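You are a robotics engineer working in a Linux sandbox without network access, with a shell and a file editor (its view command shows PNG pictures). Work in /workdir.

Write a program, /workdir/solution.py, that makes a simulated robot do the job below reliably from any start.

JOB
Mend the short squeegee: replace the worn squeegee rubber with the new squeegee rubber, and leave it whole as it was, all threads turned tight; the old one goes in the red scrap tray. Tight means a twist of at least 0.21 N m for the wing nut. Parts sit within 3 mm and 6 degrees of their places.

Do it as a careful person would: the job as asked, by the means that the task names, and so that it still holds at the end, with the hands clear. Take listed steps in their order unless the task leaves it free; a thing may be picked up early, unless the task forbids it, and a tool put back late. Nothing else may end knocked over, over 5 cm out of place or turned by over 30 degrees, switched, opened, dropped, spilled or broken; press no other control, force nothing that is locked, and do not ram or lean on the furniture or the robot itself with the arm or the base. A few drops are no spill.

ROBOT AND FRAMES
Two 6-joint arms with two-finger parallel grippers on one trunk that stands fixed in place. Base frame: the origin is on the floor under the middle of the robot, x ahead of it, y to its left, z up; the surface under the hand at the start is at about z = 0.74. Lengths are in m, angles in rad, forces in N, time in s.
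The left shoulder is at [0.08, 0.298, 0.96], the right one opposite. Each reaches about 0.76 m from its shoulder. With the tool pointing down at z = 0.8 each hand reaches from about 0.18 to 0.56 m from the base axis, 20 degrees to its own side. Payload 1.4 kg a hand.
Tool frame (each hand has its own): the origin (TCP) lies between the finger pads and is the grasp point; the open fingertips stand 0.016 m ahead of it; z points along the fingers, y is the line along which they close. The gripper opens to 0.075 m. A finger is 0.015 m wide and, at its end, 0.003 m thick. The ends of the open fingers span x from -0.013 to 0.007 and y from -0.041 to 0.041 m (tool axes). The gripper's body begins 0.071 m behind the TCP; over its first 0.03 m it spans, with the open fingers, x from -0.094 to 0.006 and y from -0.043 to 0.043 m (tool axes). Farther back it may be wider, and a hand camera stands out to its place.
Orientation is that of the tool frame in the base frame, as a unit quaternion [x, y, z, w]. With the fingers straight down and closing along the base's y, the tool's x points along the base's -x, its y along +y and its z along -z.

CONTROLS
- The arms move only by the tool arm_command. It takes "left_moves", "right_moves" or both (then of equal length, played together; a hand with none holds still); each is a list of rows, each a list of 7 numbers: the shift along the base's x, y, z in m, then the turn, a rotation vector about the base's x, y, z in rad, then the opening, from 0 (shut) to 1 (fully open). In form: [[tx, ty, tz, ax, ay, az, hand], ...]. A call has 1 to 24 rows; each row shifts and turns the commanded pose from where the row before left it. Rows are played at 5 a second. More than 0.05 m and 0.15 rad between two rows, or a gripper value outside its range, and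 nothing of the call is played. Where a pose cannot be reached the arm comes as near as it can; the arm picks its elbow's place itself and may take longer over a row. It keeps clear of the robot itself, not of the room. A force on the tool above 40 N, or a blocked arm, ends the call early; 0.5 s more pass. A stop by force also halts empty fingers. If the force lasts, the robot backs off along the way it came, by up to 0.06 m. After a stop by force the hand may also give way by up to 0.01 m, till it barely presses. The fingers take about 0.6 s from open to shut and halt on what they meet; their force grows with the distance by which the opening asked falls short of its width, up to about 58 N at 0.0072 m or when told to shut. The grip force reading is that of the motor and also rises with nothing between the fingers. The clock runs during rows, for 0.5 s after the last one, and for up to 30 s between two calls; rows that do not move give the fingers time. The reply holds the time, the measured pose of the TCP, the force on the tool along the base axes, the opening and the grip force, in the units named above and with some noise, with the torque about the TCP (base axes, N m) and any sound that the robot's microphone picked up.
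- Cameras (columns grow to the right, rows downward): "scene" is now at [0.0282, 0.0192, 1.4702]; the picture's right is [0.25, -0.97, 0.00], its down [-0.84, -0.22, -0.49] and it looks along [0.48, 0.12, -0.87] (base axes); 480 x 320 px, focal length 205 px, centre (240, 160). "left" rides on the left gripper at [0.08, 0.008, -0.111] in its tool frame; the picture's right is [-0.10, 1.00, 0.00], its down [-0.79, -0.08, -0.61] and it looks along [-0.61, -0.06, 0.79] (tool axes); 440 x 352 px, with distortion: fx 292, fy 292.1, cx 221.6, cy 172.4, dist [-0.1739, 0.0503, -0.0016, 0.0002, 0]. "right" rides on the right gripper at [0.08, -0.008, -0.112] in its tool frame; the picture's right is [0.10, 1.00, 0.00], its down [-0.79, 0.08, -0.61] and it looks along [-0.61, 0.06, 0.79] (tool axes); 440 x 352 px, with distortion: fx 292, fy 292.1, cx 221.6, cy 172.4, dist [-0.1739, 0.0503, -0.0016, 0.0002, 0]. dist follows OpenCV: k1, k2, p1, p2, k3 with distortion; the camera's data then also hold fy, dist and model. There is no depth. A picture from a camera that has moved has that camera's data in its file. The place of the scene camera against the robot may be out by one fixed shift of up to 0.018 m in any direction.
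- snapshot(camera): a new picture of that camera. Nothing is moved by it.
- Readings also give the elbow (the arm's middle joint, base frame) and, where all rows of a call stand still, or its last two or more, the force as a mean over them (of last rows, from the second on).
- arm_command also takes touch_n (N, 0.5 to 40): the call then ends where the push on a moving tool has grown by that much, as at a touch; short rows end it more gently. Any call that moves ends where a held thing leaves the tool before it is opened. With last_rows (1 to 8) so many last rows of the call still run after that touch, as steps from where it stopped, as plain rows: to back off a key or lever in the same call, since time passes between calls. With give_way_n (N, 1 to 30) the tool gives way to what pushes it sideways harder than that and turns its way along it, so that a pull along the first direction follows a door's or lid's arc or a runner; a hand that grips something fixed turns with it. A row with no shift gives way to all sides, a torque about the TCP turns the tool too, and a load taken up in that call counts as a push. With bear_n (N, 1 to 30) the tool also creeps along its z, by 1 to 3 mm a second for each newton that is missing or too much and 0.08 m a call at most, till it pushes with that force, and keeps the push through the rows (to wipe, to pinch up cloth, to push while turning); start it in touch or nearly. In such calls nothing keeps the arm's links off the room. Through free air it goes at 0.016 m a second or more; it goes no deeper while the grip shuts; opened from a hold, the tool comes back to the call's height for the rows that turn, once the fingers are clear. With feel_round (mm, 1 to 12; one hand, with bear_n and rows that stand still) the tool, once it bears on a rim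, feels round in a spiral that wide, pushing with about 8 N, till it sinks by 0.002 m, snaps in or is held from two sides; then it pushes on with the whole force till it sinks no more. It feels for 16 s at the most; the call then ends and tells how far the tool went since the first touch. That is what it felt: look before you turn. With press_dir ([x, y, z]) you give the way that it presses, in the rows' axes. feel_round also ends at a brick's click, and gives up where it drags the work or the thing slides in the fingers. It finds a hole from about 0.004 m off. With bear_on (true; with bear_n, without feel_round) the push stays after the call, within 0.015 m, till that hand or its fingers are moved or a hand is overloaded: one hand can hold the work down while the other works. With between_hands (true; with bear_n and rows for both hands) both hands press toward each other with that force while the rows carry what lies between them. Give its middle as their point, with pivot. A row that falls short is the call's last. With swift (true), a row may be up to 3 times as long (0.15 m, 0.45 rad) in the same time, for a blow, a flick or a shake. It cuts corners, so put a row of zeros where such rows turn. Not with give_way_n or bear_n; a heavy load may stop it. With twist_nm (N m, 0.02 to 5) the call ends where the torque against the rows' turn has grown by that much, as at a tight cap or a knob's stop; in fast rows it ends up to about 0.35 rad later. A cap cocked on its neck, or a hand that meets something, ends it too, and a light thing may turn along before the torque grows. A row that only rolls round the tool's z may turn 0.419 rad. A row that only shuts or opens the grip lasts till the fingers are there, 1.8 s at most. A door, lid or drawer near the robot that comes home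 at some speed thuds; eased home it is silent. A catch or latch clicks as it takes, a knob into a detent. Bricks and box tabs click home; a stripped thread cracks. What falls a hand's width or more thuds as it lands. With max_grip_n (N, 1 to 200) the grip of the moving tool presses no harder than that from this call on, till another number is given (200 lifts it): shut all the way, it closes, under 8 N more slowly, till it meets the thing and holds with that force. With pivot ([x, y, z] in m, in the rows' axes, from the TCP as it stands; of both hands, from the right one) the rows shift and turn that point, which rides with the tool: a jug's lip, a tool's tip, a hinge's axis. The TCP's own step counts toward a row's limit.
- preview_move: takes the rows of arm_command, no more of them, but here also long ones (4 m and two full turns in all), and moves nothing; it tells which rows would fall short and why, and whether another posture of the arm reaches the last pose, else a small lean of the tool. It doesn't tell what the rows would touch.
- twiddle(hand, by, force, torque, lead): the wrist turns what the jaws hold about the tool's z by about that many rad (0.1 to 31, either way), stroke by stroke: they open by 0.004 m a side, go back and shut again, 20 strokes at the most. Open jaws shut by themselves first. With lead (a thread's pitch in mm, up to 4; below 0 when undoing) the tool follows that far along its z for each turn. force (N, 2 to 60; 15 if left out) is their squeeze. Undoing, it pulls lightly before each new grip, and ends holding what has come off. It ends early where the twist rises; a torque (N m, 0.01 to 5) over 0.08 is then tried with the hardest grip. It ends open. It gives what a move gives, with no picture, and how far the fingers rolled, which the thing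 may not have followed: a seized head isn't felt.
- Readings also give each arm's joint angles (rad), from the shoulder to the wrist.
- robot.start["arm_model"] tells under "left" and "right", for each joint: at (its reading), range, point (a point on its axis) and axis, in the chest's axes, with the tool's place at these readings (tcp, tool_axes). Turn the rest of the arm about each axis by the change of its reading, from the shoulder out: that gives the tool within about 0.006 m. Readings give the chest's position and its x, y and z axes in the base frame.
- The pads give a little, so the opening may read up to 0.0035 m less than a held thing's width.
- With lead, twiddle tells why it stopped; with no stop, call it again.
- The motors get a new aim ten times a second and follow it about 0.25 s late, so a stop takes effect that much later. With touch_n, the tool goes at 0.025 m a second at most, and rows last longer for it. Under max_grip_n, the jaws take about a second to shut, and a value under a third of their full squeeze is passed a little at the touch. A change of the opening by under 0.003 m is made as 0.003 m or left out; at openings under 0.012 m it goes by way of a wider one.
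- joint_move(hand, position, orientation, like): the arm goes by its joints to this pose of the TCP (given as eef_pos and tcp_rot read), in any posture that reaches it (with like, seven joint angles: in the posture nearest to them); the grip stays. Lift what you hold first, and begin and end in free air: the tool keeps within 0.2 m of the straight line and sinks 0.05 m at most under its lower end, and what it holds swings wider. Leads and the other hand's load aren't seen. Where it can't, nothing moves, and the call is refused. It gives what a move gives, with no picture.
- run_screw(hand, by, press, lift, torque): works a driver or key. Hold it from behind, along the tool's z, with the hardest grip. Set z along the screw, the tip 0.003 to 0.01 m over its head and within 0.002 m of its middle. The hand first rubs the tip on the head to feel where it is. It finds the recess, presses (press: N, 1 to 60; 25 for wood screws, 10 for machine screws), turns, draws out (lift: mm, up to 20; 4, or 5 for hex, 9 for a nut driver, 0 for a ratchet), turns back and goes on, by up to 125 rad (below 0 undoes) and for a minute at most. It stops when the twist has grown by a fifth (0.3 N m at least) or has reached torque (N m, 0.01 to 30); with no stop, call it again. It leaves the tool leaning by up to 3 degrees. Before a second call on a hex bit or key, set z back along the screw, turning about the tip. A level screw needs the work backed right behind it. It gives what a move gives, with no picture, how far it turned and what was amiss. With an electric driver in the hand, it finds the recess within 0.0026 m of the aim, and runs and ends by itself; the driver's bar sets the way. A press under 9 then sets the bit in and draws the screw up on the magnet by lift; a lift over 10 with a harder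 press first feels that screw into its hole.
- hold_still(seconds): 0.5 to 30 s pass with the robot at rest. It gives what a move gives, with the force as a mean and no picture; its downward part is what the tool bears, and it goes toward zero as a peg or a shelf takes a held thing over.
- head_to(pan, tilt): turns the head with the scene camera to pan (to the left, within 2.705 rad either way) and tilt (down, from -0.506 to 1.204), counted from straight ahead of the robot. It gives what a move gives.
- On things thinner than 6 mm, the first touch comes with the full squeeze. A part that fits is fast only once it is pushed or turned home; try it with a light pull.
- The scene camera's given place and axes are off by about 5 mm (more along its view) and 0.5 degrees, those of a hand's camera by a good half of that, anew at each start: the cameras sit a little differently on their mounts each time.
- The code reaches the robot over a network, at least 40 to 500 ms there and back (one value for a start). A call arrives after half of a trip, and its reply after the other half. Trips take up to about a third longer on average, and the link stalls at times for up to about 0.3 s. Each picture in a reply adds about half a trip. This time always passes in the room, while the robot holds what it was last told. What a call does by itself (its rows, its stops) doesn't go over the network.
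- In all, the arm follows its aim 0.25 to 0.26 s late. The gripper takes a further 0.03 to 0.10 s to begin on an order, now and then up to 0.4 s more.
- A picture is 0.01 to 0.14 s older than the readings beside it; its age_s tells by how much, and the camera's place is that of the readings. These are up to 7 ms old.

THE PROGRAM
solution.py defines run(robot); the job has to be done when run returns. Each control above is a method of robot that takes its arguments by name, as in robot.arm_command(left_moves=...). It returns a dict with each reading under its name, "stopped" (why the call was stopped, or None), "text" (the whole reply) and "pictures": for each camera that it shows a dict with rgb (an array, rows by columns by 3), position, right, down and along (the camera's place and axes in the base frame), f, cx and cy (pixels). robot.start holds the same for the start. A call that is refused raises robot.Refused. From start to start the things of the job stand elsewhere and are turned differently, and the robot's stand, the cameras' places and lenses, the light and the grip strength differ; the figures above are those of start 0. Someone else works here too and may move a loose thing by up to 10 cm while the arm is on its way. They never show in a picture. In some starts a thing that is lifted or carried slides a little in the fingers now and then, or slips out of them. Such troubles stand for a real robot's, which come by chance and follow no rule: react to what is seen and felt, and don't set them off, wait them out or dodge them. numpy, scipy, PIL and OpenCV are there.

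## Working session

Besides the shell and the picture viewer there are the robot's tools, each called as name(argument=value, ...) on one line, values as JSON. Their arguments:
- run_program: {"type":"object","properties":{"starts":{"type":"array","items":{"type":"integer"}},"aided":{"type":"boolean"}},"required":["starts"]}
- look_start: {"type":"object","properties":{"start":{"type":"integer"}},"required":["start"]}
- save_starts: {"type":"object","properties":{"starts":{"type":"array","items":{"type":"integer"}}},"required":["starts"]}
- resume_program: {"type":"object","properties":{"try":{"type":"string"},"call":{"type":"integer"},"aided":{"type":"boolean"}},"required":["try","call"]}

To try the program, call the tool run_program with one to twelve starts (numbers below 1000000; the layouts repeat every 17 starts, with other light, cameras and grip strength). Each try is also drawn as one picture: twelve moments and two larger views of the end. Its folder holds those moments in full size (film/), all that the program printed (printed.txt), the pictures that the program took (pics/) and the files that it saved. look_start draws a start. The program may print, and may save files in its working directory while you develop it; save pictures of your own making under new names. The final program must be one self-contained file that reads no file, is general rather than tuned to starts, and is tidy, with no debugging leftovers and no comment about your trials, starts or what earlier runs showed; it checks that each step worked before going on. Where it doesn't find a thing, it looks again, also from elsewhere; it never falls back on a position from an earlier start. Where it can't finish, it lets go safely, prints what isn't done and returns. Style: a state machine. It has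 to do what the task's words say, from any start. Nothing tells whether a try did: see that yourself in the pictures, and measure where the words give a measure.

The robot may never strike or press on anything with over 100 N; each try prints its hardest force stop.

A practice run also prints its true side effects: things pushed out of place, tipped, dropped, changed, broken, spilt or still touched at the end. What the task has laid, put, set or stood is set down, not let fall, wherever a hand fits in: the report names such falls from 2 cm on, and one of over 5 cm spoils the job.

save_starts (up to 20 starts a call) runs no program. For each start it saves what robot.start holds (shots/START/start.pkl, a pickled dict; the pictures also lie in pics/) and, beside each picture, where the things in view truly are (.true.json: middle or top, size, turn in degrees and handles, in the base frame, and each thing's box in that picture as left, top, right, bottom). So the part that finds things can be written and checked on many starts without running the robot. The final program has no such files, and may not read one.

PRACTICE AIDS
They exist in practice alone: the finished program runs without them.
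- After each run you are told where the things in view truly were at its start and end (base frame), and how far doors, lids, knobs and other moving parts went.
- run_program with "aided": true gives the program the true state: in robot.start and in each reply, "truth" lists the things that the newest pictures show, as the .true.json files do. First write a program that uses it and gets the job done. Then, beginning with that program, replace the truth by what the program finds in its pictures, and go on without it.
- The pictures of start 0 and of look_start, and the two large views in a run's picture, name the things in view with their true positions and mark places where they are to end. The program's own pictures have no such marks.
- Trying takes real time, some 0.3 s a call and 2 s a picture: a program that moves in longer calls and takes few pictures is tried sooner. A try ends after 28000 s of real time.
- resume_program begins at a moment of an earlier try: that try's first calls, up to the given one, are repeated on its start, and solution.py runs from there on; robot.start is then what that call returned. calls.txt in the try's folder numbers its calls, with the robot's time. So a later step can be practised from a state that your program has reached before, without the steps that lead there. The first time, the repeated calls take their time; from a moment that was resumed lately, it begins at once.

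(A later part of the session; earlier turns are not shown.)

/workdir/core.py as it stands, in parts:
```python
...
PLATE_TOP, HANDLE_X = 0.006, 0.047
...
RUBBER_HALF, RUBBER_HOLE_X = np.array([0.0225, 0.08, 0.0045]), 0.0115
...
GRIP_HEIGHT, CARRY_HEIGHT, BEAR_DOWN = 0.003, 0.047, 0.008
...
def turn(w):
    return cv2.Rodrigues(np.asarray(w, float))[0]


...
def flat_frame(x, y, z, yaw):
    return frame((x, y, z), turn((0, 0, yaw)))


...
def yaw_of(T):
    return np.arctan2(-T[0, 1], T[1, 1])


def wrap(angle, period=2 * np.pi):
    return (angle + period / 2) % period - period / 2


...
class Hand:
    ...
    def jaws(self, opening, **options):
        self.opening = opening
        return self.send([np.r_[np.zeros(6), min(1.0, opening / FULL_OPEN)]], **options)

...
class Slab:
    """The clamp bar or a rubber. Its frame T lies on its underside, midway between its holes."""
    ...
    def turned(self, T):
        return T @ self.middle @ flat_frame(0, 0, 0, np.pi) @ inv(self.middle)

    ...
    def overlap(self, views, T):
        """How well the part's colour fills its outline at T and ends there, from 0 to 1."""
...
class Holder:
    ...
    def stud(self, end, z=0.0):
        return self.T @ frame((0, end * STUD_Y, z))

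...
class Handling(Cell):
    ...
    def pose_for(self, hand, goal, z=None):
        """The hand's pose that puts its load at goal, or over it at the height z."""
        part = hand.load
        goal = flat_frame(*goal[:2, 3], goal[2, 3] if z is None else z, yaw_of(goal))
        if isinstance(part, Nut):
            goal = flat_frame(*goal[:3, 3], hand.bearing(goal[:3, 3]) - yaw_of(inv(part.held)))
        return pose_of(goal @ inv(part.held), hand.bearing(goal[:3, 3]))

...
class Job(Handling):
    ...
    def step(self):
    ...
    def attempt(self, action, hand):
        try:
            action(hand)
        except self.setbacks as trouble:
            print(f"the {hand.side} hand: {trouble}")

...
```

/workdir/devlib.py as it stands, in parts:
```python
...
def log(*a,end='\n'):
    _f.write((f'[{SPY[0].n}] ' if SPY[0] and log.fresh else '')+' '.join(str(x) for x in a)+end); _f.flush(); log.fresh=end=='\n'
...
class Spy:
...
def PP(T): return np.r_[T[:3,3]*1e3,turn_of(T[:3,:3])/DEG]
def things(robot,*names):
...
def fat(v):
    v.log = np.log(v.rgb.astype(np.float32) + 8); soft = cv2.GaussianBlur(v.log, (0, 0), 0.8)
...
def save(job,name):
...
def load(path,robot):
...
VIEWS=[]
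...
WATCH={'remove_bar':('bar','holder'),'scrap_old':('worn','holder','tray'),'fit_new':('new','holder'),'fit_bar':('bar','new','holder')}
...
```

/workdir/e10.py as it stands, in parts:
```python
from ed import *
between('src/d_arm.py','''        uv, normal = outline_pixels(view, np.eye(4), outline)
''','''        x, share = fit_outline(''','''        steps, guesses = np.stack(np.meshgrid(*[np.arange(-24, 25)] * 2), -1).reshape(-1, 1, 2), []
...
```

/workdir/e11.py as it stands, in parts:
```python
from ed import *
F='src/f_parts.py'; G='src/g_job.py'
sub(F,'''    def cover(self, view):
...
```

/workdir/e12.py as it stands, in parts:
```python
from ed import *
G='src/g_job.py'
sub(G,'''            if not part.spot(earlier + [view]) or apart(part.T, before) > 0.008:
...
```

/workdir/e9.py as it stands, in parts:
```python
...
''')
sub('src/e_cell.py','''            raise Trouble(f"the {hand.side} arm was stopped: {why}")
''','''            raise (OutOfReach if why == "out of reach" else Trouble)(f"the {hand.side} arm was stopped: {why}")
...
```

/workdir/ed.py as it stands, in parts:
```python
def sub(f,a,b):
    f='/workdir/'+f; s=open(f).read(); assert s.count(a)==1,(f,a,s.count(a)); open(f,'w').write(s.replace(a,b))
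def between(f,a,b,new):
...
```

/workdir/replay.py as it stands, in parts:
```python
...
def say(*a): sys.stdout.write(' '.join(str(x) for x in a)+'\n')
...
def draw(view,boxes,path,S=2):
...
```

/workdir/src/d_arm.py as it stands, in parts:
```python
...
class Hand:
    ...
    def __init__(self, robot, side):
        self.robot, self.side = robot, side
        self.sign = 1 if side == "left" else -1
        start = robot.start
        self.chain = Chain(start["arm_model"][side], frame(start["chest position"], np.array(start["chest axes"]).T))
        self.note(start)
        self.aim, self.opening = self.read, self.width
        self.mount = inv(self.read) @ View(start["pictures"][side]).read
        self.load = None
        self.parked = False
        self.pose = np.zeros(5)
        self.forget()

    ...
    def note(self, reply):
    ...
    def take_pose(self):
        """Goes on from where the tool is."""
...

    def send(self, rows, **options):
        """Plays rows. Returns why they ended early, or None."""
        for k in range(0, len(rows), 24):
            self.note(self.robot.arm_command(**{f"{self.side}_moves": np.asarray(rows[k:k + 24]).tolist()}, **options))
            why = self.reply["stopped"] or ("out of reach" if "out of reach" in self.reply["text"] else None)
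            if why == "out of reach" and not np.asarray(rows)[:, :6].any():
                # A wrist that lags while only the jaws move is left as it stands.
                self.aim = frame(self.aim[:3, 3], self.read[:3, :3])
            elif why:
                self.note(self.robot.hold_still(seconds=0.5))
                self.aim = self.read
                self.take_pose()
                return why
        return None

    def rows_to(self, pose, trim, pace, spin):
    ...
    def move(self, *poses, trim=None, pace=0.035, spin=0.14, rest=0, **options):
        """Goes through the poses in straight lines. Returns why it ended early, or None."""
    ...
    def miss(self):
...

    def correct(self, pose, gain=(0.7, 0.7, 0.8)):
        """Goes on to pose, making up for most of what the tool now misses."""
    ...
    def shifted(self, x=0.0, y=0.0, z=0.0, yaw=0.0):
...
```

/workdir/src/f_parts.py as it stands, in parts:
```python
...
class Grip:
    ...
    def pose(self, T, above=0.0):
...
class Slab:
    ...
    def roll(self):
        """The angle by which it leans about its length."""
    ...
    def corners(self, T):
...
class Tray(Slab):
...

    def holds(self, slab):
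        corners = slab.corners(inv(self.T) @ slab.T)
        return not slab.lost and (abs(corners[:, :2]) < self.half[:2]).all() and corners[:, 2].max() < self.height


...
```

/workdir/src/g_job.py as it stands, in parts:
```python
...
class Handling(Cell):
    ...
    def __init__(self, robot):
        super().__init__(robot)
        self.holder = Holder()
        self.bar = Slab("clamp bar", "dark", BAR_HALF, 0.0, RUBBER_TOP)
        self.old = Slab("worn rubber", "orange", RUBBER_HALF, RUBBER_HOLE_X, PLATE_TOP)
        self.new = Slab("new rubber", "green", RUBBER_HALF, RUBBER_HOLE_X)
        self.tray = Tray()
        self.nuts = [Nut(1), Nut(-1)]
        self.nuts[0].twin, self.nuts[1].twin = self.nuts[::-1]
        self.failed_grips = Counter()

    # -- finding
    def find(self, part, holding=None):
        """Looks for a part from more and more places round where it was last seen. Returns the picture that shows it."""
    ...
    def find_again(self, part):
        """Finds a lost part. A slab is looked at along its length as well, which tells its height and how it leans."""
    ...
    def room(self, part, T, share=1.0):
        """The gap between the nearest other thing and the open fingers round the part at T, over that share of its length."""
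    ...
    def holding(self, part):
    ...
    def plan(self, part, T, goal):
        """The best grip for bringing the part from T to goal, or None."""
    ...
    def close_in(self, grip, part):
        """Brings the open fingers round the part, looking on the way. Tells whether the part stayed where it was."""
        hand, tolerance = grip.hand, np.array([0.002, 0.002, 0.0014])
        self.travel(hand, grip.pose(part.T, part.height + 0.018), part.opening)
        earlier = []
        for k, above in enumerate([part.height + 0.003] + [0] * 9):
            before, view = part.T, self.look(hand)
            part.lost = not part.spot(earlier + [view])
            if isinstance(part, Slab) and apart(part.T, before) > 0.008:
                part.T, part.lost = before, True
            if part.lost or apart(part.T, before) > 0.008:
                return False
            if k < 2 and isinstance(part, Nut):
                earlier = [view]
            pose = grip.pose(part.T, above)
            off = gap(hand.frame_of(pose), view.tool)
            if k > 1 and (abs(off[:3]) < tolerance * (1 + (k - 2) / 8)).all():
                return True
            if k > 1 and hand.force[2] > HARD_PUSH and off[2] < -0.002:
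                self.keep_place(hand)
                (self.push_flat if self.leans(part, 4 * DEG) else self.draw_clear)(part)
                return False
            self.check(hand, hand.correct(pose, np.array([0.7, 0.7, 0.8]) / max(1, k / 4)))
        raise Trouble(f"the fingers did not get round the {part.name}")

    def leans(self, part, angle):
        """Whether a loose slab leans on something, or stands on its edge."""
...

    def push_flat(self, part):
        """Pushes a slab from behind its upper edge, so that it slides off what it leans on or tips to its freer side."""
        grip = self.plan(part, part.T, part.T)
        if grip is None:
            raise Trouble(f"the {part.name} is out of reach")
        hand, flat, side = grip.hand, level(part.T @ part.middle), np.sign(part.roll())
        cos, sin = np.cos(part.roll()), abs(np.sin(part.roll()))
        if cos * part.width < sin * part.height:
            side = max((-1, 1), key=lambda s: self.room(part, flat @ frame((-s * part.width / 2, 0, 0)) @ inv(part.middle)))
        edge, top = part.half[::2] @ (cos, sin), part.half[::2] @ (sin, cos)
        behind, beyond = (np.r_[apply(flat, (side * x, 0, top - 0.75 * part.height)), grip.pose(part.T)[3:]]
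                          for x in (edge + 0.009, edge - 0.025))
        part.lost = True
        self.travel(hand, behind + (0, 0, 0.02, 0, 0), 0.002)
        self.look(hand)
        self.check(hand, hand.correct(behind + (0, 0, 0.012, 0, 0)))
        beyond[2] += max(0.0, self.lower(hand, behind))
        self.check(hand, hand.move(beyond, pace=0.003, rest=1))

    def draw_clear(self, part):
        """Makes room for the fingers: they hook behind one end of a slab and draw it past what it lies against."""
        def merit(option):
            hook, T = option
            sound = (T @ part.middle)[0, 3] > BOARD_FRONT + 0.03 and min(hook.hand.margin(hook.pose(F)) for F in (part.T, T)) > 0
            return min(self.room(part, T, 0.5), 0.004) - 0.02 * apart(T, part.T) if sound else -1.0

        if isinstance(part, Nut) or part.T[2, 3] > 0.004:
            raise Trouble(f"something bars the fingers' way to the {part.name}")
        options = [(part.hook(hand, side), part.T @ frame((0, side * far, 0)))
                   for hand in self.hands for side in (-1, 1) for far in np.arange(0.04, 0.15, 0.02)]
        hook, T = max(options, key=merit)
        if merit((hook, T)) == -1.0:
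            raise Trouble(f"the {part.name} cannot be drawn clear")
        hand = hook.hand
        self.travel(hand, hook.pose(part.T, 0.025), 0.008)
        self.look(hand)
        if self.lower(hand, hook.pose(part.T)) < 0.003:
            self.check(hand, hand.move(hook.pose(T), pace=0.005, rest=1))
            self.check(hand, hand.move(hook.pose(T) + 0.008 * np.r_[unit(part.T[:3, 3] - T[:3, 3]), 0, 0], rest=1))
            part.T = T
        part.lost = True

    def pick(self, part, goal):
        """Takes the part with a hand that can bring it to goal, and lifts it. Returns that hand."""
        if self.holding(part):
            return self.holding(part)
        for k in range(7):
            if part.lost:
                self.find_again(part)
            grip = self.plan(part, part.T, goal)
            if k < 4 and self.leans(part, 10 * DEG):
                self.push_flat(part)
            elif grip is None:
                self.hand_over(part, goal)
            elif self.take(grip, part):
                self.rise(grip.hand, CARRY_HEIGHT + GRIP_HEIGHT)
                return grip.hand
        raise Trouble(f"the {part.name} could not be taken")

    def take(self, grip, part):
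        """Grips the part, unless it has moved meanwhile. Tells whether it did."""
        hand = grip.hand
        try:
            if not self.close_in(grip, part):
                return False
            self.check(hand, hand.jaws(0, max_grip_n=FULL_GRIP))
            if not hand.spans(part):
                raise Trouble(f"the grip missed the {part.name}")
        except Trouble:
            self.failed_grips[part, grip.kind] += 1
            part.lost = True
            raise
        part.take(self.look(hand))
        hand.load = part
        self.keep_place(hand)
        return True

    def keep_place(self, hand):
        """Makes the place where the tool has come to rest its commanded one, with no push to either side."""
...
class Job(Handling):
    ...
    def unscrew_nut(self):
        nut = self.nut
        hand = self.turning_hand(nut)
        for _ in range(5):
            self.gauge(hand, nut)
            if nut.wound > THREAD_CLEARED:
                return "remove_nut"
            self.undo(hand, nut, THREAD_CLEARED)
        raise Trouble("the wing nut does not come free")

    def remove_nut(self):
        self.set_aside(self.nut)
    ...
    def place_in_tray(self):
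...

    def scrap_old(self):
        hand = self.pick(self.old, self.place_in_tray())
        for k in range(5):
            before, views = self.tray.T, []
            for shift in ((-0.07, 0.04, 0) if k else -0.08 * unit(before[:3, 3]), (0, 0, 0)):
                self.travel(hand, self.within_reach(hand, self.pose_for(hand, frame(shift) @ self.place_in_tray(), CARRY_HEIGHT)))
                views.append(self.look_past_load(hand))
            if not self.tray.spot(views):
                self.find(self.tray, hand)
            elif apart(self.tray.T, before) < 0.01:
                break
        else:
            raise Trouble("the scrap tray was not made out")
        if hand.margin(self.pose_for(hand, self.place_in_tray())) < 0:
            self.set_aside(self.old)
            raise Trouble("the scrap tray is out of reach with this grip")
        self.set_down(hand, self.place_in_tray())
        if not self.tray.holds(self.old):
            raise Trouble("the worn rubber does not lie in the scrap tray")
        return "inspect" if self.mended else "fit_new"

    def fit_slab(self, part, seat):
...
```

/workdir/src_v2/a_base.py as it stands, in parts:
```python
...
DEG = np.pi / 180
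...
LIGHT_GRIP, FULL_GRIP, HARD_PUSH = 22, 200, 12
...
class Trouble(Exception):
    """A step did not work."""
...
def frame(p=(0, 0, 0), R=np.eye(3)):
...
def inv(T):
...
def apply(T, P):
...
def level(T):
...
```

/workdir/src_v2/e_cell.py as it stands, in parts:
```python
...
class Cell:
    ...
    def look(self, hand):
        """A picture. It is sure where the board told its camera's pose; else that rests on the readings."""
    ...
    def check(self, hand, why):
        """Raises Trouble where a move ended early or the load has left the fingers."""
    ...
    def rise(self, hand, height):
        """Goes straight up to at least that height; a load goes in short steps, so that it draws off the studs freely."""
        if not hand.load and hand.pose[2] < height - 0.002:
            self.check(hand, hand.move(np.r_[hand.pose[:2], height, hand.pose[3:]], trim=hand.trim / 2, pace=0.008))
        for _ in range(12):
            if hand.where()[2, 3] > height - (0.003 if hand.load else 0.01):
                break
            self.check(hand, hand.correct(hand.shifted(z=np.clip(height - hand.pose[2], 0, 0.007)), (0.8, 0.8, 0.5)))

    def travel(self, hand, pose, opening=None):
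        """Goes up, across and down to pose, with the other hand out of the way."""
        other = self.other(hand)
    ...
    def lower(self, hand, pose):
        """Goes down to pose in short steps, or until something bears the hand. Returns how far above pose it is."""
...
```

```bash
cd /workdir; cp -r src src_v2b; cat > /tmp/e.py <<'EOF'
import sys; sys.path.insert(0,'/workdir')
from ed import *
sub('src/d_arm.py','''        self.parked = False
        self.pose''','''        self.parked = self.stopped = False
        self.pose''')
sub('src/d_arm.py','''                self.note(self.robot.hold_still(seconds=0.5))
                self.aim = self.read
                self.take_pose()
                return why
        return None
''','''                self.come_to_rest()
                self.stopped = True
                return why
        return None

    def come_to_rest(self):
        """Takes the reading at rest for the commanded pose, which a stop leaves unknown."""
        self.note(self.robot.hold_still(seconds=0.5))
        self.aim, self.stopped = self.read, False
        self.take_pose()
''')
sub('src/e_cell.py','''            self.check(hand, hand.correct(hand.shifted(z=np.clip(height - hand.pose[2], 0, 0.007)), (0.8, 0.8, 0.5)))
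''','''            self.check(hand, hand.correct(hand.shifted(z=np.clip(height - hand.pose[2], 0, 0.007)), (0.8, 0.8, 0.5)))
        if hand.stopped:
            hand.come_to_rest()
''')
sub('src/g_job.py','''            if k > 1 and hand.force[2] > HARD_PUSH and off[2] < -0.002:
                self.keep_place(hand)
                (self.push_flat if self.leans(part, 4 * DEG) else self.draw_clear)(part)
                return False
''','''            if k and hand.force[2] > HARD_PUSH and hand.miss()[2] < (-0.002 if k > 1 else -0.004):
                self.keep_place(hand)
                if not (self.leans(part, 4 * DEG) and self.push_flat(part)):
                    self.draw_clear(part)
                return False
            if np.linalg.norm(hand.force) > 2 * HARD_PUSH:
                self.keep_place(hand)
                break
''')
between('src/g_job.py','    def push_flat(self, part):','    def draw_clear(self, part):','''    def push_flat(self, part):
        """Pushes a slab from behind its upper edge, so that it slides off what it leans on or tips to its freer side.

        The fingertips pass over the tray's rim. Tells whether there was an edge to push."""
        grip, flat, side = self.plan(part, part.T, part.T), level(part.T @ part.middle), np.sign(part.roll())
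        cos, sin = np.cos(part.roll()), abs(np.sin(part.roll()))
        on_edge = cos * part.width < sin * part.height
        if on_edge:
            side = max((-1, 1), key=lambda s: self.room(part, flat @ frame((-s * part.width / 2, 0, 0)) @ inv(part.middle)))
        edge, top = part.half[::2] @ (cos, sin), flat[2, 3] + part.half[::2] @ (sin, cos)
        height = top - (0.006 if on_edge else 0.0035)
        if self.tray.near(flat, 0.05):
            height = max(height, self.tray.height + 0.0045)
        self.pushes[part] += 1
        if grip is None or height > top or self.pushes[part] > 3:
            return False
        behind, beyond = (np.r_[apply(flat, (side * x, 0, 0))[:2], height, grip.pose(part.T)[3:]]
                          for x in (edge + 0.009, edge - 0.025))
        hand, part.lost = grip.hand, True
        self.travel(hand, behind + (0, 0, 0.02, 0, 0), 0.002)
        self.look(hand)
        self.check(hand, hand.correct(behind + (0, 0, 0.012, 0, 0)))
        self.lower(hand, behind)
        self.look(hand)
        self.check(hand, hand.correct(behind))
        self.check(hand, hand.move(beyond, pace=0.003, rest=1))
        return True

''')
sub('src/g_job.py','''        if isinstance(part, Nut) or part.T[2, 3] > 0.004:
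''','''        if isinstance(part, Nut) or part.corners(part.T)[:, 2].min() > 0.003:
''')
sub('src/g_job.py','''        for k in range(7):
            if part.lost:
                self.find_again(part)
            grip = self.plan(part, part.T, goal)
            if k < 4 and self.leans(part, 10 * DEG):
                self.push_flat(part)
            elif grip is None:
''','''        for _ in range(5):
            if part.lost:
                self.find_again(part)
            if self.leans(part, 10 * DEG) and self.push_flat(part):
                raise Trouble(f"the {part.name} did not lie flat and had to be pushed")
            grip = self.plan(part, part.T, goal)
            if grip is None:
''')
sub('src/g_job.py','''        self.failed_grips = Counter()
''','''        self.failed_grips, self.pushes = Counter(), Counter()
''')
sub('src/g_job.py','''        hand.load = part
        self.keep_place(hand)
''','''        hand.load, self.pushes[part] = part, 0
        self.keep_place(hand)
''')
sub('src/f_parts.py','''    def holds(self, slab):
''','''    def near(self, T, reach):
        return (abs((inv(self.T) @ T)[:2, 3]) < self.half[:2] + reach).all()

    def holds(self, slab):
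''')
between('src/g_job.py','    def scrap_old(self):','        for k in range(5):\n            before, views','''    def old_is_in_tray(self):
        self.find(self.tray)
        self.find_again(self.old)
        return self.tray.holds(self.old)

    def scrap_old(self):
        if self.holding(self.old) or not self.old.lost or not self.old_is_in_tray():
            self.lay_in_tray()
        return "inspect" if self.mended else "fit_new"

    def lay_in_tray(self):
        hand = self.pick(self.old, self.place_in_tray())
''')
sub('src/g_job.py','''            raise Trouble("the worn rubber does not lie in the scrap tray")
        return "inspect" if self.mended else "fit_new"
''','''            self.old.lost = True
            raise Trouble("the worn rubber does not lie in the scrap tray")
''')
EOF
python /tmp/e.py; ./build.sh; python -c "import core"; grep -n "def level" -A6 src/a_base.py; grep -n "def apart" -A5 src/a_base.py
```

```text
129:def level(T):
130-    return flat_frame(*T[:3, 3], yaw_of(T))
131-
132-
133-def apart(A, B):
134-    """How far two frames are from each other, their turn counted at the distance of a stud."""
135-    return np.linalg.norm(gap(A, B) * np.repeat([1, STUD_Y], 3))
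133:def apart(A, B):
134-    """How far two frames are from each other, their turn counted at the distance of a stud."""
135-    return np.linalg.norm(gap(A, B) * np.repeat([1, STUD_Y], 3))
136-
137-
138-def unit(v):
```

```bash
cd /workdir; python - <<'EOF'
import re,glob,numpy as np
for f in sorted(glob.glob('runs/*/dev.txt')):
    F=[]
    for l in open(f):
        m=re.search(r" F \[([^\]]*)\] w ([0-9.]+)",l)
        if m and 'look' in l:
            v=np.array(m.group(1).split(),float)
            if len(v)==3: F.append(v)
    if len(F)>60:
        F=np.array(F); n=np.linalg.norm(F[:,:2],axis=1)
        print(f[5:-8],len(F),'xy p50 %.0f p95 %.0f max %.0f'%(np.median(n),np.percentile(n,95),n.max()),'z max %.0f'%F[:,2].max(),end=' | ')
EOF
```

```text
016_start0 89 xy p50 2 p95 6 max 9 z max 19 | 017_start0 124 xy p50 1 p95 6 max 11 z max 11 | 019_start3 115 xy p50 2 p95 8 max 10 z max 5 | 019_start5 102 xy p50 2 p95 8 max 11 z max 4 | 025_start1 101 xy p50 1 p95 6 max 9 z max 9 | 025_start10 113 xy p50 2 p95 10 max 12 z max 3 | 025_start11 119 xy p50 1 p95 6 max 9 z max 3 | 025_start12 104 xy p50 2 p95 8 max 9 z max 5 | 025_start14 138 xy p50 3 p95 9 max 11 z max 4 | 025_start2 106 xy p50 1 p95 6 max 7 z max 5 | 025_start26 95 xy p50 4 p95 10 max 10 z max 3 | 025_start4 109 xy p50 1 p95 6 max 11 z max 5 | 025_start6 130 xy p50 2 p95 8 max 10 z max 3 | 025_start7 109 xy p50 2 p95 10 max 11 z max 5 | 025_start8 117 xy p50 1 p95 7 max 8 z max 13 | 025_start9 168 xy p50 5 p95 10 max 12 z max 31 | 032_start9 217 xy p50 2 p95 9 max 11 z max 26 | 034_start13 103 xy p50 2 p95 10 max 11 z max 4 | 034_start15 100 xy p50 1 p95 7 max 9 z max 5 | 034_start16 108 xy p50 2 p95 8 max 10 z max 4 | 034_start17 104 xy p50 1 p95 6 max 11 z max 6 | 034_start18 170 xy p50 1 p95 6 max 10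 z max 29 | 034_start22 106 xy p50 1 p95 7 max 11 z max 5 | 034_start23 112 xy p50 2 p95 8 max 10 z max 6 | 034_start24 108 xy p50 3 p95 9 max 11 z max 5 | 034_start25 99 xy p50 2 p95 7 max 10 z max 4 | 034_start27 118 xy p50 2 p95 8 max 11 z max 4 | 034_start28 104 xy p50 2 p95 8 max 11 z max 4 | 034_start43 108 xy p50 4 p95 10 max 11 z max 4 | 036_start18 111 xy p50 2 p95 6 max 10 z max 13 | 036_start19 112 xy p50 2 p95 6 max 7 z max 13 | 036_start20 111 xy p50 3 p95 9 max 11 z max 11 | 036_start21 131 xy p50 2 p95 7 max 9 z max 17 | 036_start29 106 xy p50 2 p95 9 max 10 z max 5 | 036_start30 105 xy p50 2 p95 9 max 11 z max 5 | 036_start31 110 xy p50 2 p95 9 max 11 z max 6 | 036_start32 351 xy p50 4 p95 8 max 12 z max 10 | 036_start33 112 xy p50 2 p95 9 max 10 z max 10 | 036_start34 112 xy p50 1 p95 6 max 7 z max 8 | 036_start35 105 xy p50 1 p95 6 max 9 z max 7 | 036_start36 107 xy p50 1 p95 6 max 9 z max 7 | 037_start21 118 xy p50 2 p95 6 max 7 z max 20 | 038_start21 170 xy p50 1 p95 5 max 9 z max 14 | 047_start17 116 xy p50 1 p95 6 max 11 z max 16 | 047_start18 114 xy p50 2 p95 6 max 9 z max 4 | 047_start19 117 xy p50 1 p95 5 max 7 z max 8 | 047_start21 115 xy p50 2 p95 6 max 9 z max 8 | 047_start25 117 xy p50 1 p95 6 max 10 z max 14 | 047_start35 122 xy p50 1 p95 6 max 8 z max 15 | 047_start37 118 xy p50 2 p95 9 max 10 z max 8 | 047_start38 127 xy p50 1 p95 6 max 7 z max 12 | 047_start40 133 xy p50 2 p95 7 max 9 z max 6 | 047_start42 117 xy p50 2 p95 6 max 7 z max 10 | 050_start1 269 xy p50 4 p95 7 max 11 z max 9 | 050_start18 119 xy p50 1 p95 7 max 10 z max 7 | 050_start4 127 xy p50 2 p95 6 max 9 z max 13 | 050_start8 137 xy p50 2 p95 6 max 8 z max 6 | 056_start37 182 xy p50 2 p95 6 max 10 z max 38 | 
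```

```bash
cd /workdir; cat >> devlib.py <<'EOF'
def drop1(robot,path,name,spots):
    """Dev only: lets a slab fall at one place (chosen by a file), then runs the state."""
    robot=Spy(robot); res=[]
    try:
        job=load(path,robot); part=getattr(job,name); key={'old':'worn','new':'new','bar':'bar'}[name]
        job.pushes=Counter()
        for h in job.hands: h.stopped=False
        s=job.state; WATCH[s]=(key,'tray')
        goal=job.place_in_tray() if name=='old' else job.holder.stud(0,PLATE_TOP)
        for spot in spots:
            for t in range(5):
                try: hand=job.pick(part,goal); break
                except job.setbacks as e:
                    log('failed:',e)
                    for h in job.hands: job.attempt(job.free_hand,h)
            else:
                res.append('NOPICK'); break
            x,y,yaw=spot
            T=flat_frame(x,y,0,yaw*DEG)@frame((-part.middle[0,3],0,0))
            if abs(wrap(yaw_of(part.T)))>np.pi/2: T=part.turned(T)
            try: job.travel(hand,job.pose_for(hand,T,CARRY_HEIGHT))
            except Trouble as e: log('failed:',e); continue
            hand.jaws(hand.width+0.014); hand.load=None; part.T=T; part.lost=True
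            job.attempt(job.free_hand,hand); job.look(hand); log('### DROPPED at',spot,things(robot,key,'tray'))
            n0=robot.n; job.tries=Counter(); job.state=s
            while job.state==s and job.tries[job.state,job.nut.end]<job.TRIES: job.step()
            log('### RESULT',job.state,job.tries[s,job.nut.end],robot.n-n0,things(robot,key,'tray'))
            res.append((job.state!=s,job.tries[s,job.nut.end],robot.n-n0)); save(job,f's_{robot.n}.pkl')
            if job.state==s: break
            job.state=s
        print(res)
    except Exception: log(traceback.format_exc()); print('EXC',res)
    pickle.dump(VIEWS,open('views.pkl','wb'))
EOF
cat > solution.py <<'EOF'
import sys; sys.path.insert(0,'/workdir')
from devlib import *
def run(robot):
    drop1(robot,'/workdir/runs/047_start37/s_341.pkl','old',[(-0.006,-0.03,0),(0,-0.07,5),(0.005,-0.11,0),(0.0135,-0.16,0),(0.017,-0.20,0),(0.02,-0.24,0),(-0.025,-0.2,0),(-0.005,-0.22,0)])
EOF
```

```text
(no output)
```

resume_program(try="047_start37", call=341, aided=true)

```text
start 37: the program ran to its end; ended at 1781 s after 643 calls; force stops 0; side effects: none; picture: runs/059_start37/film.png
truly, at the start (base frame, m): new squeegee rubber middle [0.469, 0.245, 0.761], turned -90.0 degrees; clamp bar middle [0.455, 0.01, 0.768], turned -90.0 degrees; wing nut middle [0.455, 0.055, 0.781], turned -90.0 degrees; wing nut middle [0.455, -0.035, 0.781], turned -90.0 degrees; worn squeegee rubber middle [0.443, 0.01, 0.759], turned -90.0 degrees; red scrap tray top [0.475, -0.23, 0.753], turned -90.0 degrees; red scrap tray middle [0.475, -0.23, 0.761], turned -90.0 degrees; squeegee work board middle [0.425, 0.01, 0.748], turned -90.0 degrees; squeegee holder middle [0.479, 0.01, 0.767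], turned -90.0 degrees
truly, at the end (base frame, m): new squeegee rubber middle [0.47, 0.245, 0.761], turned -90.0 degrees; clamp bar middle [0.375, 0.01, 0.753], turned -91.0 degrees; wing nut middle [0.325, 0.07, 0.758], turned 135.0 degrees; wing nut middle [0.326, -0.05, 0.758], turned -145.0 degrees; worn squeegee rubber middle [0.485, -0.274, 0.757], turned -83.0 degrees; red scrap tray top [0.486, -0.274, 0.753], turned -82.0 degrees; red scrap tray middle [0.486, -0.274, 0.761], turned -82.0 degrees; squeegee holder middle [0.479, 0.011, 0.767], turned -90.0 degrees; squeegee work board middle [0.425, 0.01, 0.748], turned -90.0 degrees; squeegee leaflet middle [0.732, 0.023, 0.873], turned -84.0 degrees; printed yellow t-shirt middle [0.491, 0.62, 0.775], its own corners (two of the hem, then the upper outer ends) [[0.571, 0.616, 0.742], [0.496, 0.598, 0.741], [0.474, 0.719, 0.741], [0.552, 0.547, 0.743]], the middle of its top edge [0.399, 0.673, 0.742], 17% lying open
[(True, 6, 241), (True, 1, 64), (True, 1, 36), (True, 1, 35), (True, 1, 45), (True, 1, 35), (True, 1, 38)]
```

```bash
cd /workdir; grep -v "look " runs/059_start37/dev.txt | grep "###\|failed\|push\|draw\|STOP" | cut -c1-200
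```

```text
[363] ### DROPPED at (-0.006, -0.03, 0) [('worn sque', [438, -19, 770], -90, 57), ('red scrap', [475, -230, 761], -90, 0)]
[381]    push_flat 
[381] failed: the worn rubber did not lie flat and had to be pushed
[403]    push_flat 
[403] failed: the worn rubber did not lie flat and had to be pushed
[425]    push_flat 
[425] failed: the worn rubber did not lie flat and had to be pushed
[443]    push_flat 
[451]    push_flat 
[484]    draw_clear 
[493] failed: the worn rubber could not be taken
[562]    draw_clear 
[562] failed: the worn rubber could not be taken
[604] ### RESULT fit_new 6 241 [('worn sque', [484, -265, 757], -82, 180), ('red scrap', [484, -274, 761], -82, 0)]
[623] ### DROPPED at (0, -0.07, 5) [('worn sque', [457, -65, 780], -83, 160), ('red scrap', [484, -274, 761], -82, 0)]
[687] ### RESULT fit_new 1 64 [('worn sque', [485, -274, 757], -81, 180), ('red scrap', [485, -274, 761], -82, 0)]
[708] failed: the right arm was stopped: out of reach
[713] ### DROPPED at (0.0135, -0.16, 0) [('worn sque', [464, -149, 773], -90, 170), ('red scrap', [485, -274, 761], -82, 0)]
[749] ### RESULT fit_new 1 36 [('worn sque', [487, -279, 757], -82, 180), ('red scrap', [486, -274, 761], -82, 0)]
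[768] ### DROPPED at (0.017, -0.2, 0) [('worn sque', [474, -193, 774], -88, 168), ('red scrap', [486, -274, 761], -82, 0)]
[803] ### RESULT fit_new 1 35 [('worn sque', [484, -271, 757], -83, 180), ('red scrap', [486, -274, 761], -82, 0)]
[824] ### DROPPED at (0.02, -0.24, 0) [('worn sque', [475, -229, 770], -91, 171), ('red scrap', [486, -274, 761], -82, 0)]
[869] ### RESULT fit_new 1 45 [('worn sque', [485, -273, 757], -83, 180), ('red scrap', [486, -274, 761], -82, 0)]
[889] ### DROPPED at (-0.025, -0.2, 0) [('worn sque', [433, -188, 777], -91, 180), ('red scrap', [486, -274, 761], -82, 0)]
[924] ### RESULT fit_new 1 35 [('worn sque', [486, -279, 757], -81, 180), ('red scrap', [486, -274, 761], -82, 0)]
[946] ### DROPPED at (-0.005, -0.22, 0) [('worn sque', [451, -212, 777], -91, 180), ('red scrap', [486, -274, 761], -82, 0)]
[984] ### RESULT fit_new 1 38 [('worn sque', [485, -274, 757], -83, 180), ('red scrap', [486, -274, 761], -82, 0)]
```

```bash
cd /workdir; awk -F'[][]' '$2>=363 && $2<=604' runs/059_start37/dev.txt | grep "spot\|push\|draw\|failed\|look" | python -c "
import sys,re
for l in sys.stdin:
    if 'look' in l:
        m=re.search(r\"^(\[\d+\]).*?look (\w) *\w* *\[([^\]]*)\].*F \[([^\]]*)\].*?(\('worn[^)]*\))?(, \('red[^)]*\))?\]?$\",l.strip())
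        w=re.search(r\"'worn sque', ([^)]*)\)\",l); t=re.search(r\"'red scrap', ([^)]*)\)\",l)
        print(m.group(1),m.group(2),np:=' '.join('%.0f'%float(x) for x in m.group(3).split()),'F',' '.join('%.0f'%float(x) for x in m.group(4).split()),w and w.group(1),t and t.group(1)[:11])
    elif 'scrap tray' not in l: print(l.strip()[:110])
" | head -90
```

```text
[363] r -12 -50 47 F 6 4 -1 [438, -19, 770], -90, 57 [475, -230,
[366] r 20 -243 99 F 6 1 -1 [438, -19, 770], -90, 57 [475, -230,
[368] r 2 -33 99 F -9 -5 -1 [438, -19, 770], -90, 57 [475, -230,
[368]    spot ('worn rubber', True, [-5.9, -29.3, 23.9, 3.1, -58.2, -0.2])
[370] r -18 -53 60 F 4 3 -1 [438, -19, 770], -90, 57 [475, -230,
[370]    spot ('worn rubber', True, [-7.4, -29.2, 28.0, 0.1, -57.8, 0.2])
[373] r 7 -33 59 F -7 -5 0 [438, -19, 770], -90, 57 [475, -230,
[379] r 7 -28 39 F -4 -3 2 [438, -19, 770], -90, 57 [475, -230,
[381]    push_flat
[381] failed: the worn rubber did not lie flat and had to be pushed
[387] r 18 -242 97 F 6 0 -0 [400, -19, 759], -89, 167 [475, -230,
[389] r -12 -30 98 F -7 -5 -1 [400, -19, 759], -89, 167 [475, -230,
[389]    spot ('worn rubber', True, [-68.7, -25.4, 8.5, 14.9, 9.0, 177.7])
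[391] r -61 -49 73 F 5 4 -1 [400, -19, 759], -89, 167 [475, -230,
[391]    spot ('worn rubber', True, [-67.8, -29.1, 7.4, -19.8, -1.6, -178.3])
[394] r -88 -31 36 F -1 0 2 [400, -19, 759], -89, 167 [475, -230,
[401] r -88 -31 15 F -0 0 2 [400, -19, 759], -89, 167 [475, -230,
[403]    push_flat
[403] failed: the worn rubber did not lie flat and had to be pushed
[409] r 19 -243 100 F -6 -2 -0 [412, -19, 753], -89, 180 [475, -230,
[411] r -71 -29 102 F -6 -5 -1 [412, -19, 753], -89, 180 [475, -230,
[411]    spot ('worn rubber', True, [-53.8, -29.8, -1.5, -3.7, 2.0, -178.8])
[413] r -45 -49 78 F -2 -1 1 [412, -19, 753], -89, 180 [475, -230,
[413]    spot ('worn rubber', True, [-57.0, -29.1, 5.9, -16.2, -0.4, -178.8])
[416] r -81 -31 32 F -1 -0 2 [412, -19, 753], -89, 180 [475, -230,
[423] r -76 -29 13 F -4 -3 1 [412, -19, 753], -89, 180 [475, -230,
[425]    push_flat
[425] failed: the worn rubber did not lie flat and had to be pushed
[431] r 18 -245 97 F -1 -1 -2 [412, -19, 753], -89, 180 [475, -230,
[433] r -61 -29 99 F -6 -4 -1 [412, -19, 753], -89, 180 [475, -230,
[433]    spot ('worn rubber', True, [-54.2, -29.8, -1.0, -4.6, 1.6, -178.8])
[435] r -45 -49 77 F -3 -3 1 [412, -19, 753], -89, 180 [475, -230,
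[435]    spot ('worn rubber', True, [-56.9, -33.3, 6.1, -14.9, 0.3, -178.7])
[438] r -47 -55 35 F -1 1 2 [412, -19, 753], -89, 180 [475, -230,
[438]    spot ('worn rubber', True, [-56.0, -30.5, 2.1, 0.6, -2.7, -179.1])
[441] r -58 -36 94 F 3 2 -2 [412, -19, 753], -89, 180 [475, -230,
[441]    spot ('worn rubber', True, [-54.0, -29.7, -1.9, -2.2, 2.2, -178.8])
[443] r -44 -48 78 F -3 -1 1 [412, -19, 753], -89, 180 [475, -230,
[443]    spot ('worn rubber', True, [-56.9, -29.2, 6.0, -16.7, 0.0, -178.6])
[443]    push_flat
[446] r -46 -51 36 F -1 -1 2 [412, -19, 753], -89, 180 [475, -230,
[446]    spot ('worn rubber', True, [-55.8, -31.0, 3.8, -1.8, -3.8, -178.8])
[449] r -60 -33 96 F 1 0 -2 [412, -19, 753], -89, 180 [475, -230,
[449]    spot ('worn rubber', True, [-54.3, -29.8, -0.9, -4.0, 1.4, -178.9])
[451] r -41 -50 78 F -1 -1 2 [412, -19, 753], -89, 180 [475, -230,
[451]    spot ('worn rubber', True, [-56.7, -29.3, 5.6, -16.4, -0.7, -178.8])
[451]    push_flat
[454] r -45 -52 35 F -1 -1 2 [412, -19, 753], -89, 180 [475, -230,
[454]    spot ('worn rubber', True, [-56.2, -30.2, 2.3, -1.7, -2.6, -179.1])
[457] r -59 -30 96 F 4 2 -2 [412, -19, 753], -89, 180 [475, -230,
[457]    spot ('worn rubber', True, [-54.3, -29.8, -1.1, -2.8, 1.7, -178.9])
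[459] r -44 -50 79 F -1 -0 2 [412, -19, 753], -89, 180 [475, -230,
[459]    spot ('worn rubber', True, [-56.9, -29.2, 5.8, -15.6, -0.9, -178.9])
[462] r -46 -51 35 F -0 -0 2 [412, -19, 753], -89, 180 [475, -230,
[462]    spot ('worn rubber', True, [-56.2, -30.2, 2.4, -2.3, -2.6, -179.1])
[464] r -45 -48 17 F -2 -1 2 [412, -19, 753], -89, 180 [475, -230,
[464]    spot ('worn rubber', True, [-55.9, -30.1, 1.3, -0.5, -2.2, -179.2])
[466] r -46 -49 10 F -1 -1 10 [412, -19, 753], -89, 180 [475, -230,
[466]    spot ('worn rubber', True, [-56.1, -30.2, 1.2, -1.5, -1.7, -179.0])
[468] r -46 -49 10 F -1 -1 19 [412, -19, 753], -89, 180 [475, -230,
[468]    spot ('worn rubber', True, [-56.0, -30.7, 2.0, -0.4, -2.6, -179.2])
[473] l -45 -123 29 F 4 -4 -1 [412, -19, 753], -89, 180 [475, -230,
[484]    draw_clear
[487] l -60 12 98 F 6 -4 0 [413, -1, 753], -90, 180 [475, -230,
[487]    spot ('worn rubber', True, [-54.5, -10.7, 3.4, -0.9, 3.0, -179.6])
[489] l -41 8 80 F 0 -1 1 [413, -1, 753], -90, 180 [475, -230,
[489]    spot ('worn rubber', True, [-54.4, -10.9, 3.0, -4.3, 2.6, -179.7])
[493] r -44 -31 33 F -1 0 2 [413, -1, 753], -90, 180 [475, -230,
[493]    spot ('worn rubber', True, [-27.0, -47.3, 21.9, 2.0, 1.2, 0.8])
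[493] failed: the worn rubber could not be taken
[497] r 18 -242 103 F -2 -0 -2 [413, -1, 753], -90, 180 [475, -230,
[499] r -59 -10 99 F -6 -5 -1 [413, -1, 753], -90, 180 [475, -230,
[499]    spot ('worn rubber', True, [-52.4, -11.7, -2.4, -0.5, 2.4, -179.4])
[501] r -43 -32 78 F -1 -0 3 [413, -1, 753], -90, 180 [475, -230,
[501]    spot ('worn rubber', True, [-53.5, -11.5, 1.2, -1.1, 2.7, 179.6])
[504] r -44 -33 31 F -1 -1 2 [413, -1, 753], -90, 180 [475, -230,
[504]    spot ('worn rubber', True, [-26.9, -50.3, 22.6, 3.0, 0.4, 0.8])
[507] r -55 -16 94 F 2 -0 -1 [413, -1, 753], -90, 180 [475, -230,
[507]    spot ('worn rubber', True, [-52.6, -11.6, -2.3, -0.2, 2.1, -179.4])
[509] r -45 -34 75 F 4 3 0 [413, -1, 753], -90, 180 [475, -230,
[509]    spot ('worn rubber', True, [-53.5, -11.5, 1.1, -0.9, 2.7, 179.6])
[512] r -45 -34 32 F -0 -0 3 [413, -1, 753], -90, 180 [475, -230,
[512]    spot ('worn rubber', True, [-53.8, -11.4, 0.3, -0.4, 1.0, 179.8])
[514] r -43 -30 15 F -2 -1 2 [413, -1, 753], -90, 180 [475, -230,
[514]    spot ('worn rubber', True, [-26.6, -51.2, 20.6, 2.7, 0.4, 0.9])
[517] r -55 -14 96 F 1 0 -3 [413, -1, 753], -90, 180 [475, -230,
[517]    spot ('worn rubber', True, [-52.6, -11.7, -1.9, 0.2, 1.6, -179.5])
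[519] r -46 -34 73 F 5 4 -1 [413, -1, 753], -90, 180 [475, -230,
[519]    spot ('worn rubber', True, [-53.6, -11.6, 1.5, -1.2, 3.0, 179.6])
[522] r -45 -34 32 F -2 -2 2 [413, -1, 753], -90, 180 [475, -230,
```

```bash
cd /workdir; cat replay.py | head -40; ls runs/059_start37 | head -30
```

```text
"""Offline: rebuild views from a run's pictures with a pickled job of the same start."""
import pickle,numpy as np,glob,sys,json,cv2
import devlib
import __main__
class Refused(Exception): pass
__main__.Refused=Refused
from core import *
import core
from PIL import Image
from devlib import PP
def say(*a): sys.stdout.write(' '.join(str(x) for x in a)+'\n')
core.print=say; devlib.log=say
def pic(path):
    d=json.load(open(path[:-4]+'.json')); d['rgb']=np.array(Image.open(path).convert('RGB')); return d
def relook(job,path,width=None):
    side='left' if 'left' in path else 'right'
    hand=job.hands[side=='right']; d=pic(path)
    class R:
        n=0; truth=None
        def snapshot(s,camera): return {'pictures':{camera:d}}
    hand.robot=R()
    hand.read=View(d).read@inv(hand.mount)
    p=pose_of(hand.work@hand.read,0.0); p=pose_of(hand.work@hand.read,hand.bearing(p))
    hand.q,ok=hand.chain.inverse(hand.read,hand.guess_joints(p))
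    if width is not None: hand.width=width
    return devlib._look(job,hand)
def draw(view,boxes,path,S=2):
    im=cv2.resize(view.rgb[...,::-1].copy(),None,fx=S,fy=S,interpolation=cv2.INTER_CUBIC)
    for (T,half),c in zip(boxes,[(0,0,255),(255,0,0),(0,255,0),(255,0,255),(0,255,255)]*5):
        pts=box_outline(apply(inv(T),view.eye),half,0.002)[0]
        for p in view.pixels(apply(T,pts)): cv2.circle(im,tuple(((p+0.5)*S).astype(int).tolist()),1,c,-1)
    if path: cv2.imwrite(path,im)
    return im
calls.txt
dev.txt
film
film.png
pics
printed.txt
s_604.pkl
s_687.pkl
s_749.pkl
s_803.pkl
s_869.pkl
s_924.pkl
s_984.pkl
solution.py
views.pkl
```

```bash
cd /workdir; cat > t_v.py <<'EOF'
from replay import *
from devlib import fat
V=pickle.load(open('runs/059_start37/views.pkl','rb'))
V={n:v for n,s,side,v in V}
pickle.dump({n:V[n] for n in V if n<605},open('my/v059.pkl','wb'))
ims=[]
for n,T in ((411,(-53.8,-29.8,-1.5,-3.7,2.0,-178.8)),(413,(-57.0,-29.1,5.9,-16.2,-0.4,-178.8)),(493,(-27.0,-47.3,21.9,2.0,1.2,0.8)),(514,(-26.6,-51.2,20.6,2.7,0.4,0.9))):
    F=frame(np.array(T[:3])/1e3,turn(np.array(T[3:])*DEG))@frame((-RUBBER_HOLE_X,0,RUBBER_HALF[2]))
    im=draw(V[n],[(F,RUBBER_HALF)],None,S=2); ims.append(cv2.resize(im,None,fx=0.75,fy=0.75))
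cv2.imwrite('my/v059.png',np.vstack([np.hstack(ims[:2]),np.hstack(ims[2:])]))
EOF
python t_v.py
```

```text
(no output)
```

View /workdir/my/v059.png

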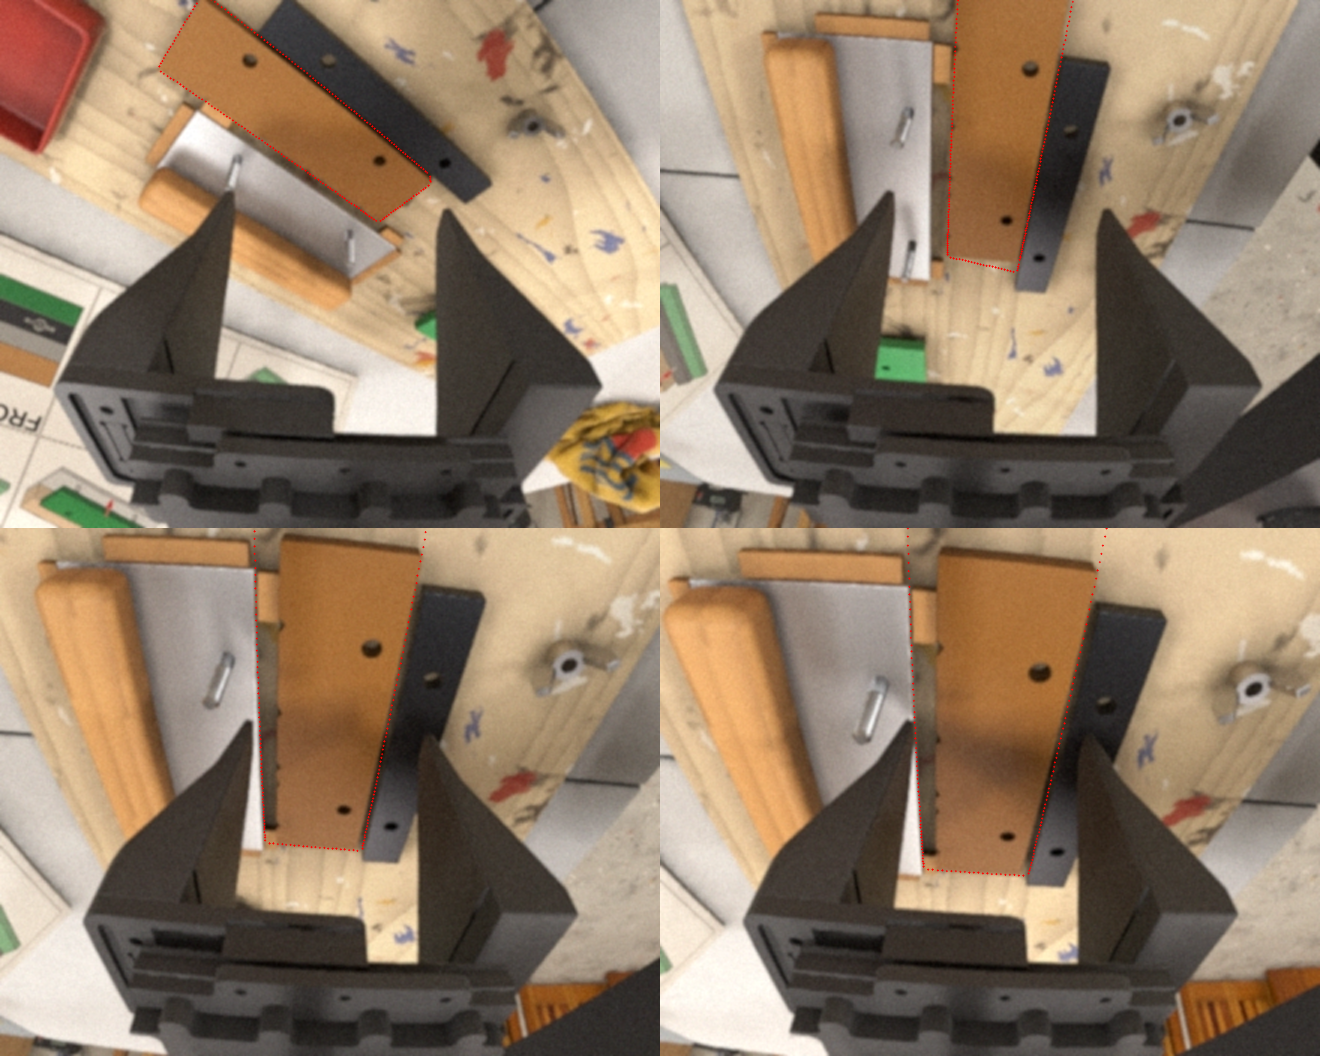

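```bash
cd /workdir; grep -n "def colour" -A22 src/b_view.py; grep -n "def fit_outline" -A42 src/b_view.py; cat > t_v2.py <<'EOF'
from replay import *
from devlib import fat
V=pickle.load(open('my/v059.pkl','rb'))
def F(T): return frame(np.array(T[:3])/1e3,turn(np.array(T[3:])*DEG))
_j=Slab.judge
def judge(s,views,guess,spread,*a):
    T,sc=_j(s,views,guess,spread,*a); ov=s.overlap(views,T); say('    ',PP(T).round(1),'score %.2f overlap %.2f'%(sc,ov)); return T,sc
Slab.judge=judge
s=Slab("worn rubber", "orange", RUBBER_HALF, RUBBER_HOLE_X, PLATE_TOP)
for ns,T,lost,reach in (((411,413),(-53.8,-29.8,-1.5,-3.7,2.0,-178.8),True,0.04),((493,),(-54.4,-10.9,3.0,-4.3,2.6,-179.7),False,0.14),((514,),(-53.8,-11.4,0.3,-0.4,1.0,179.8),False,0.14)):
    s.T=F(T); s.lost=lost; say(ns); s.spot([fat(V[n]) for n in ns],reach)
EOF
python t_v2.py
```

```text
105:    def colour(self, name):
106-        """How much each pixel has that colour, from 0 to 1, judged against the board's tone."""
107-        warm, green, light = (c - t for c, t in zip((self.warmth, self.greenness, self.lightness), self.tone))
108-        if name == "dark":
109-            sheen = ramp(light, -0.2, -0.45) * ramp(warm, -0.27, -0.34)
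110-            return np.maximum(ramp(light, -0.55, -1.0) * ramp(warm, 0.35, 0.1), sheen) * ramp(green, 0.25, 0.1)
111-        if name == "green":
112-            return ramp(green, 0.15, 0.4)
113-        if name == "red":
114-            return ramp(green, -0.14, -0.26)
115-        return ramp(warm, 0.2, 0.45) * ramp(green, -0.25, -0.12)
116-
117-
118-def find_pattern(views, z, centre, reach, yaws, patches, step=0.002):
119-    """Finds a flat pattern at the height z. A patch is (colour, weight, x from, x to, half length).
120-
121-    Returns its frame and how well it fits, 1 at best."""
122-    rim = int(np.ceil(max(max(abs(p[2]), abs(p[3]), p[4]) for p in patches) / step)) + 1
123-    n = int(reach / step) + rim
124-    plane = frame((centre[0] - n * step, centre[1] - n * step, z))
125-    seen, colours = 0, {p[0]: 0 for p in patches}
126-    for view in views:
127-        uv = view.grid(plane, (2 * n + 1, 2 * n + 1), step)
210:def fit_outline(shots, place, spread, reaches, least=4.0):
211-    """Fits an outline to the edges in pictures.
212-
213-    A shot is (view, image that is high inside the outline, outline as a function of the frame, hidden
214-    pixels or None); place gives the frame from parameters that are expected within spread of zero.
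215-    Returns the parameters and the share of the outline in view that was found."""
216-    x = np.zeros(len(spread) + 1)
217-    for reach in reaches:
218-        seen, expected = [], 0
219-        for view, image, shape, hidden in shots:
220-            outline = shape(place(x))
221-            uv, normal = outline_pixels(view, place(x), outline)
222-            visible = view.inside(uv, 3)
223-            if hidden is not None:
224-                visible &= sample(hidden, uv[None])[0] == 0
225-            edge, ok = find_edges(image, uv, normal, reach, least)
226-            ok &= visible
227-            expected += visible.sum()
228-            seen.append((view, outline[0][ok], edge[ok], normal[ok]))
229-
230-        def misses(y):
231-            T = place(y)
232-            return np.concatenate([((v.pixels(apply(T, P)) - e) * n).sum(1) + y[-1] for v, P, e, n in seen])
233-
234-        scale, prior = max(0.3, reach / 8), np.r_[spread, 0.3]
235-        for _ in range(4):
236-            r = misses(x)
237-            J = np.stack([(misses(x + e) - r) / 1e-3 for e in np.diag(prior) * 1e-3], 1)
238-            w = 1 / (1 + (r / scale) ** 2) / (2 * scale) ** 2
239-            x = x - prior * np.linalg.solve((J.T * w) @ J + np.eye(len(x)), (J.T * w) @ r + x / prior)
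240-    return x[:-1], (abs(misses(x)) < 0.8).sum() / max(expected, 20)
241-
242-
243-def box_shape(view, half):
244-    return lambda T: box_outline(apply(inv(T), view.eye), half)
245-
246-
247-def darkness(view):
248-    return -np.minimum(view.rgb.max(2), 130).astype(np.float32)
249-
250-
251-def circle_edges(x, y, z, radius, n):
252-    a = (np.arange(n) + 0.5) * 2 * np.pi / n
(411, 413)
     [ -55.2  -29.9    1.2   -2.9   -0.2 -179.5] score 1.49 overlap 0.92
     [ -55.3  -29.9    1.2   -3.    -0.1 -179.5] score 1.52 overlap 0.92
     [ -57.   -29.2    5.8  -15.7   -0.9 -179. ] score 1.52 overlap 0.91
     [ -57.   -29.2    5.9  -15.1   -0.5 -178.9] score 1.54 overlap 0.91
     [ -57.   -29.2    5.9  -15.4   -0.9 -179. ] score 1.53 overlap 0.91
     [ -57.   -29.2    5.9  -15.6   -0.5 -178.8] score 1.53 overlap 0.91
     [ -53.8  -28.6    4.2   38.4   -0.1 -175.4] score 1.38 overlap 0.87
     [ -57.   -29.1    5.9  -16.    -0.4 -178.8] score 1.54 overlap 0.92
     [ -57.3  -28.1   40.  -145.9   -0.7 -104.9] score 1.28 overlap 0.82
   spot ('worn rubber', True, [-57.0, -29.1, 5.9, -16.0, -0.4, -178.8])
(493,)
     [ -54.2  -11.1   -0.4   -1.4   -0.8 -179.9] score 1.41 overlap 0.89
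     [ -54.7  -12.     1.6   -4.    -1.9 -178.9] score 1.37 overlap 0.89
   spot ('worn rubber', True, [-54.2, -11.1, -0.4, -1.4, -0.8, -179.9])
(514,)
     [ -54.6  -12.     0.9   -1.1   -1.3 -179.2] score 1.31 overlap 0.84
     [ -54.9  -12.1    1.1   -1.7   -1.3 -178.8] score 0.00 overlap 0.83
   spot ('worn rubber', True, [-54.6, -12.0, 0.9, -1.1, -1.3, -179.2])
```

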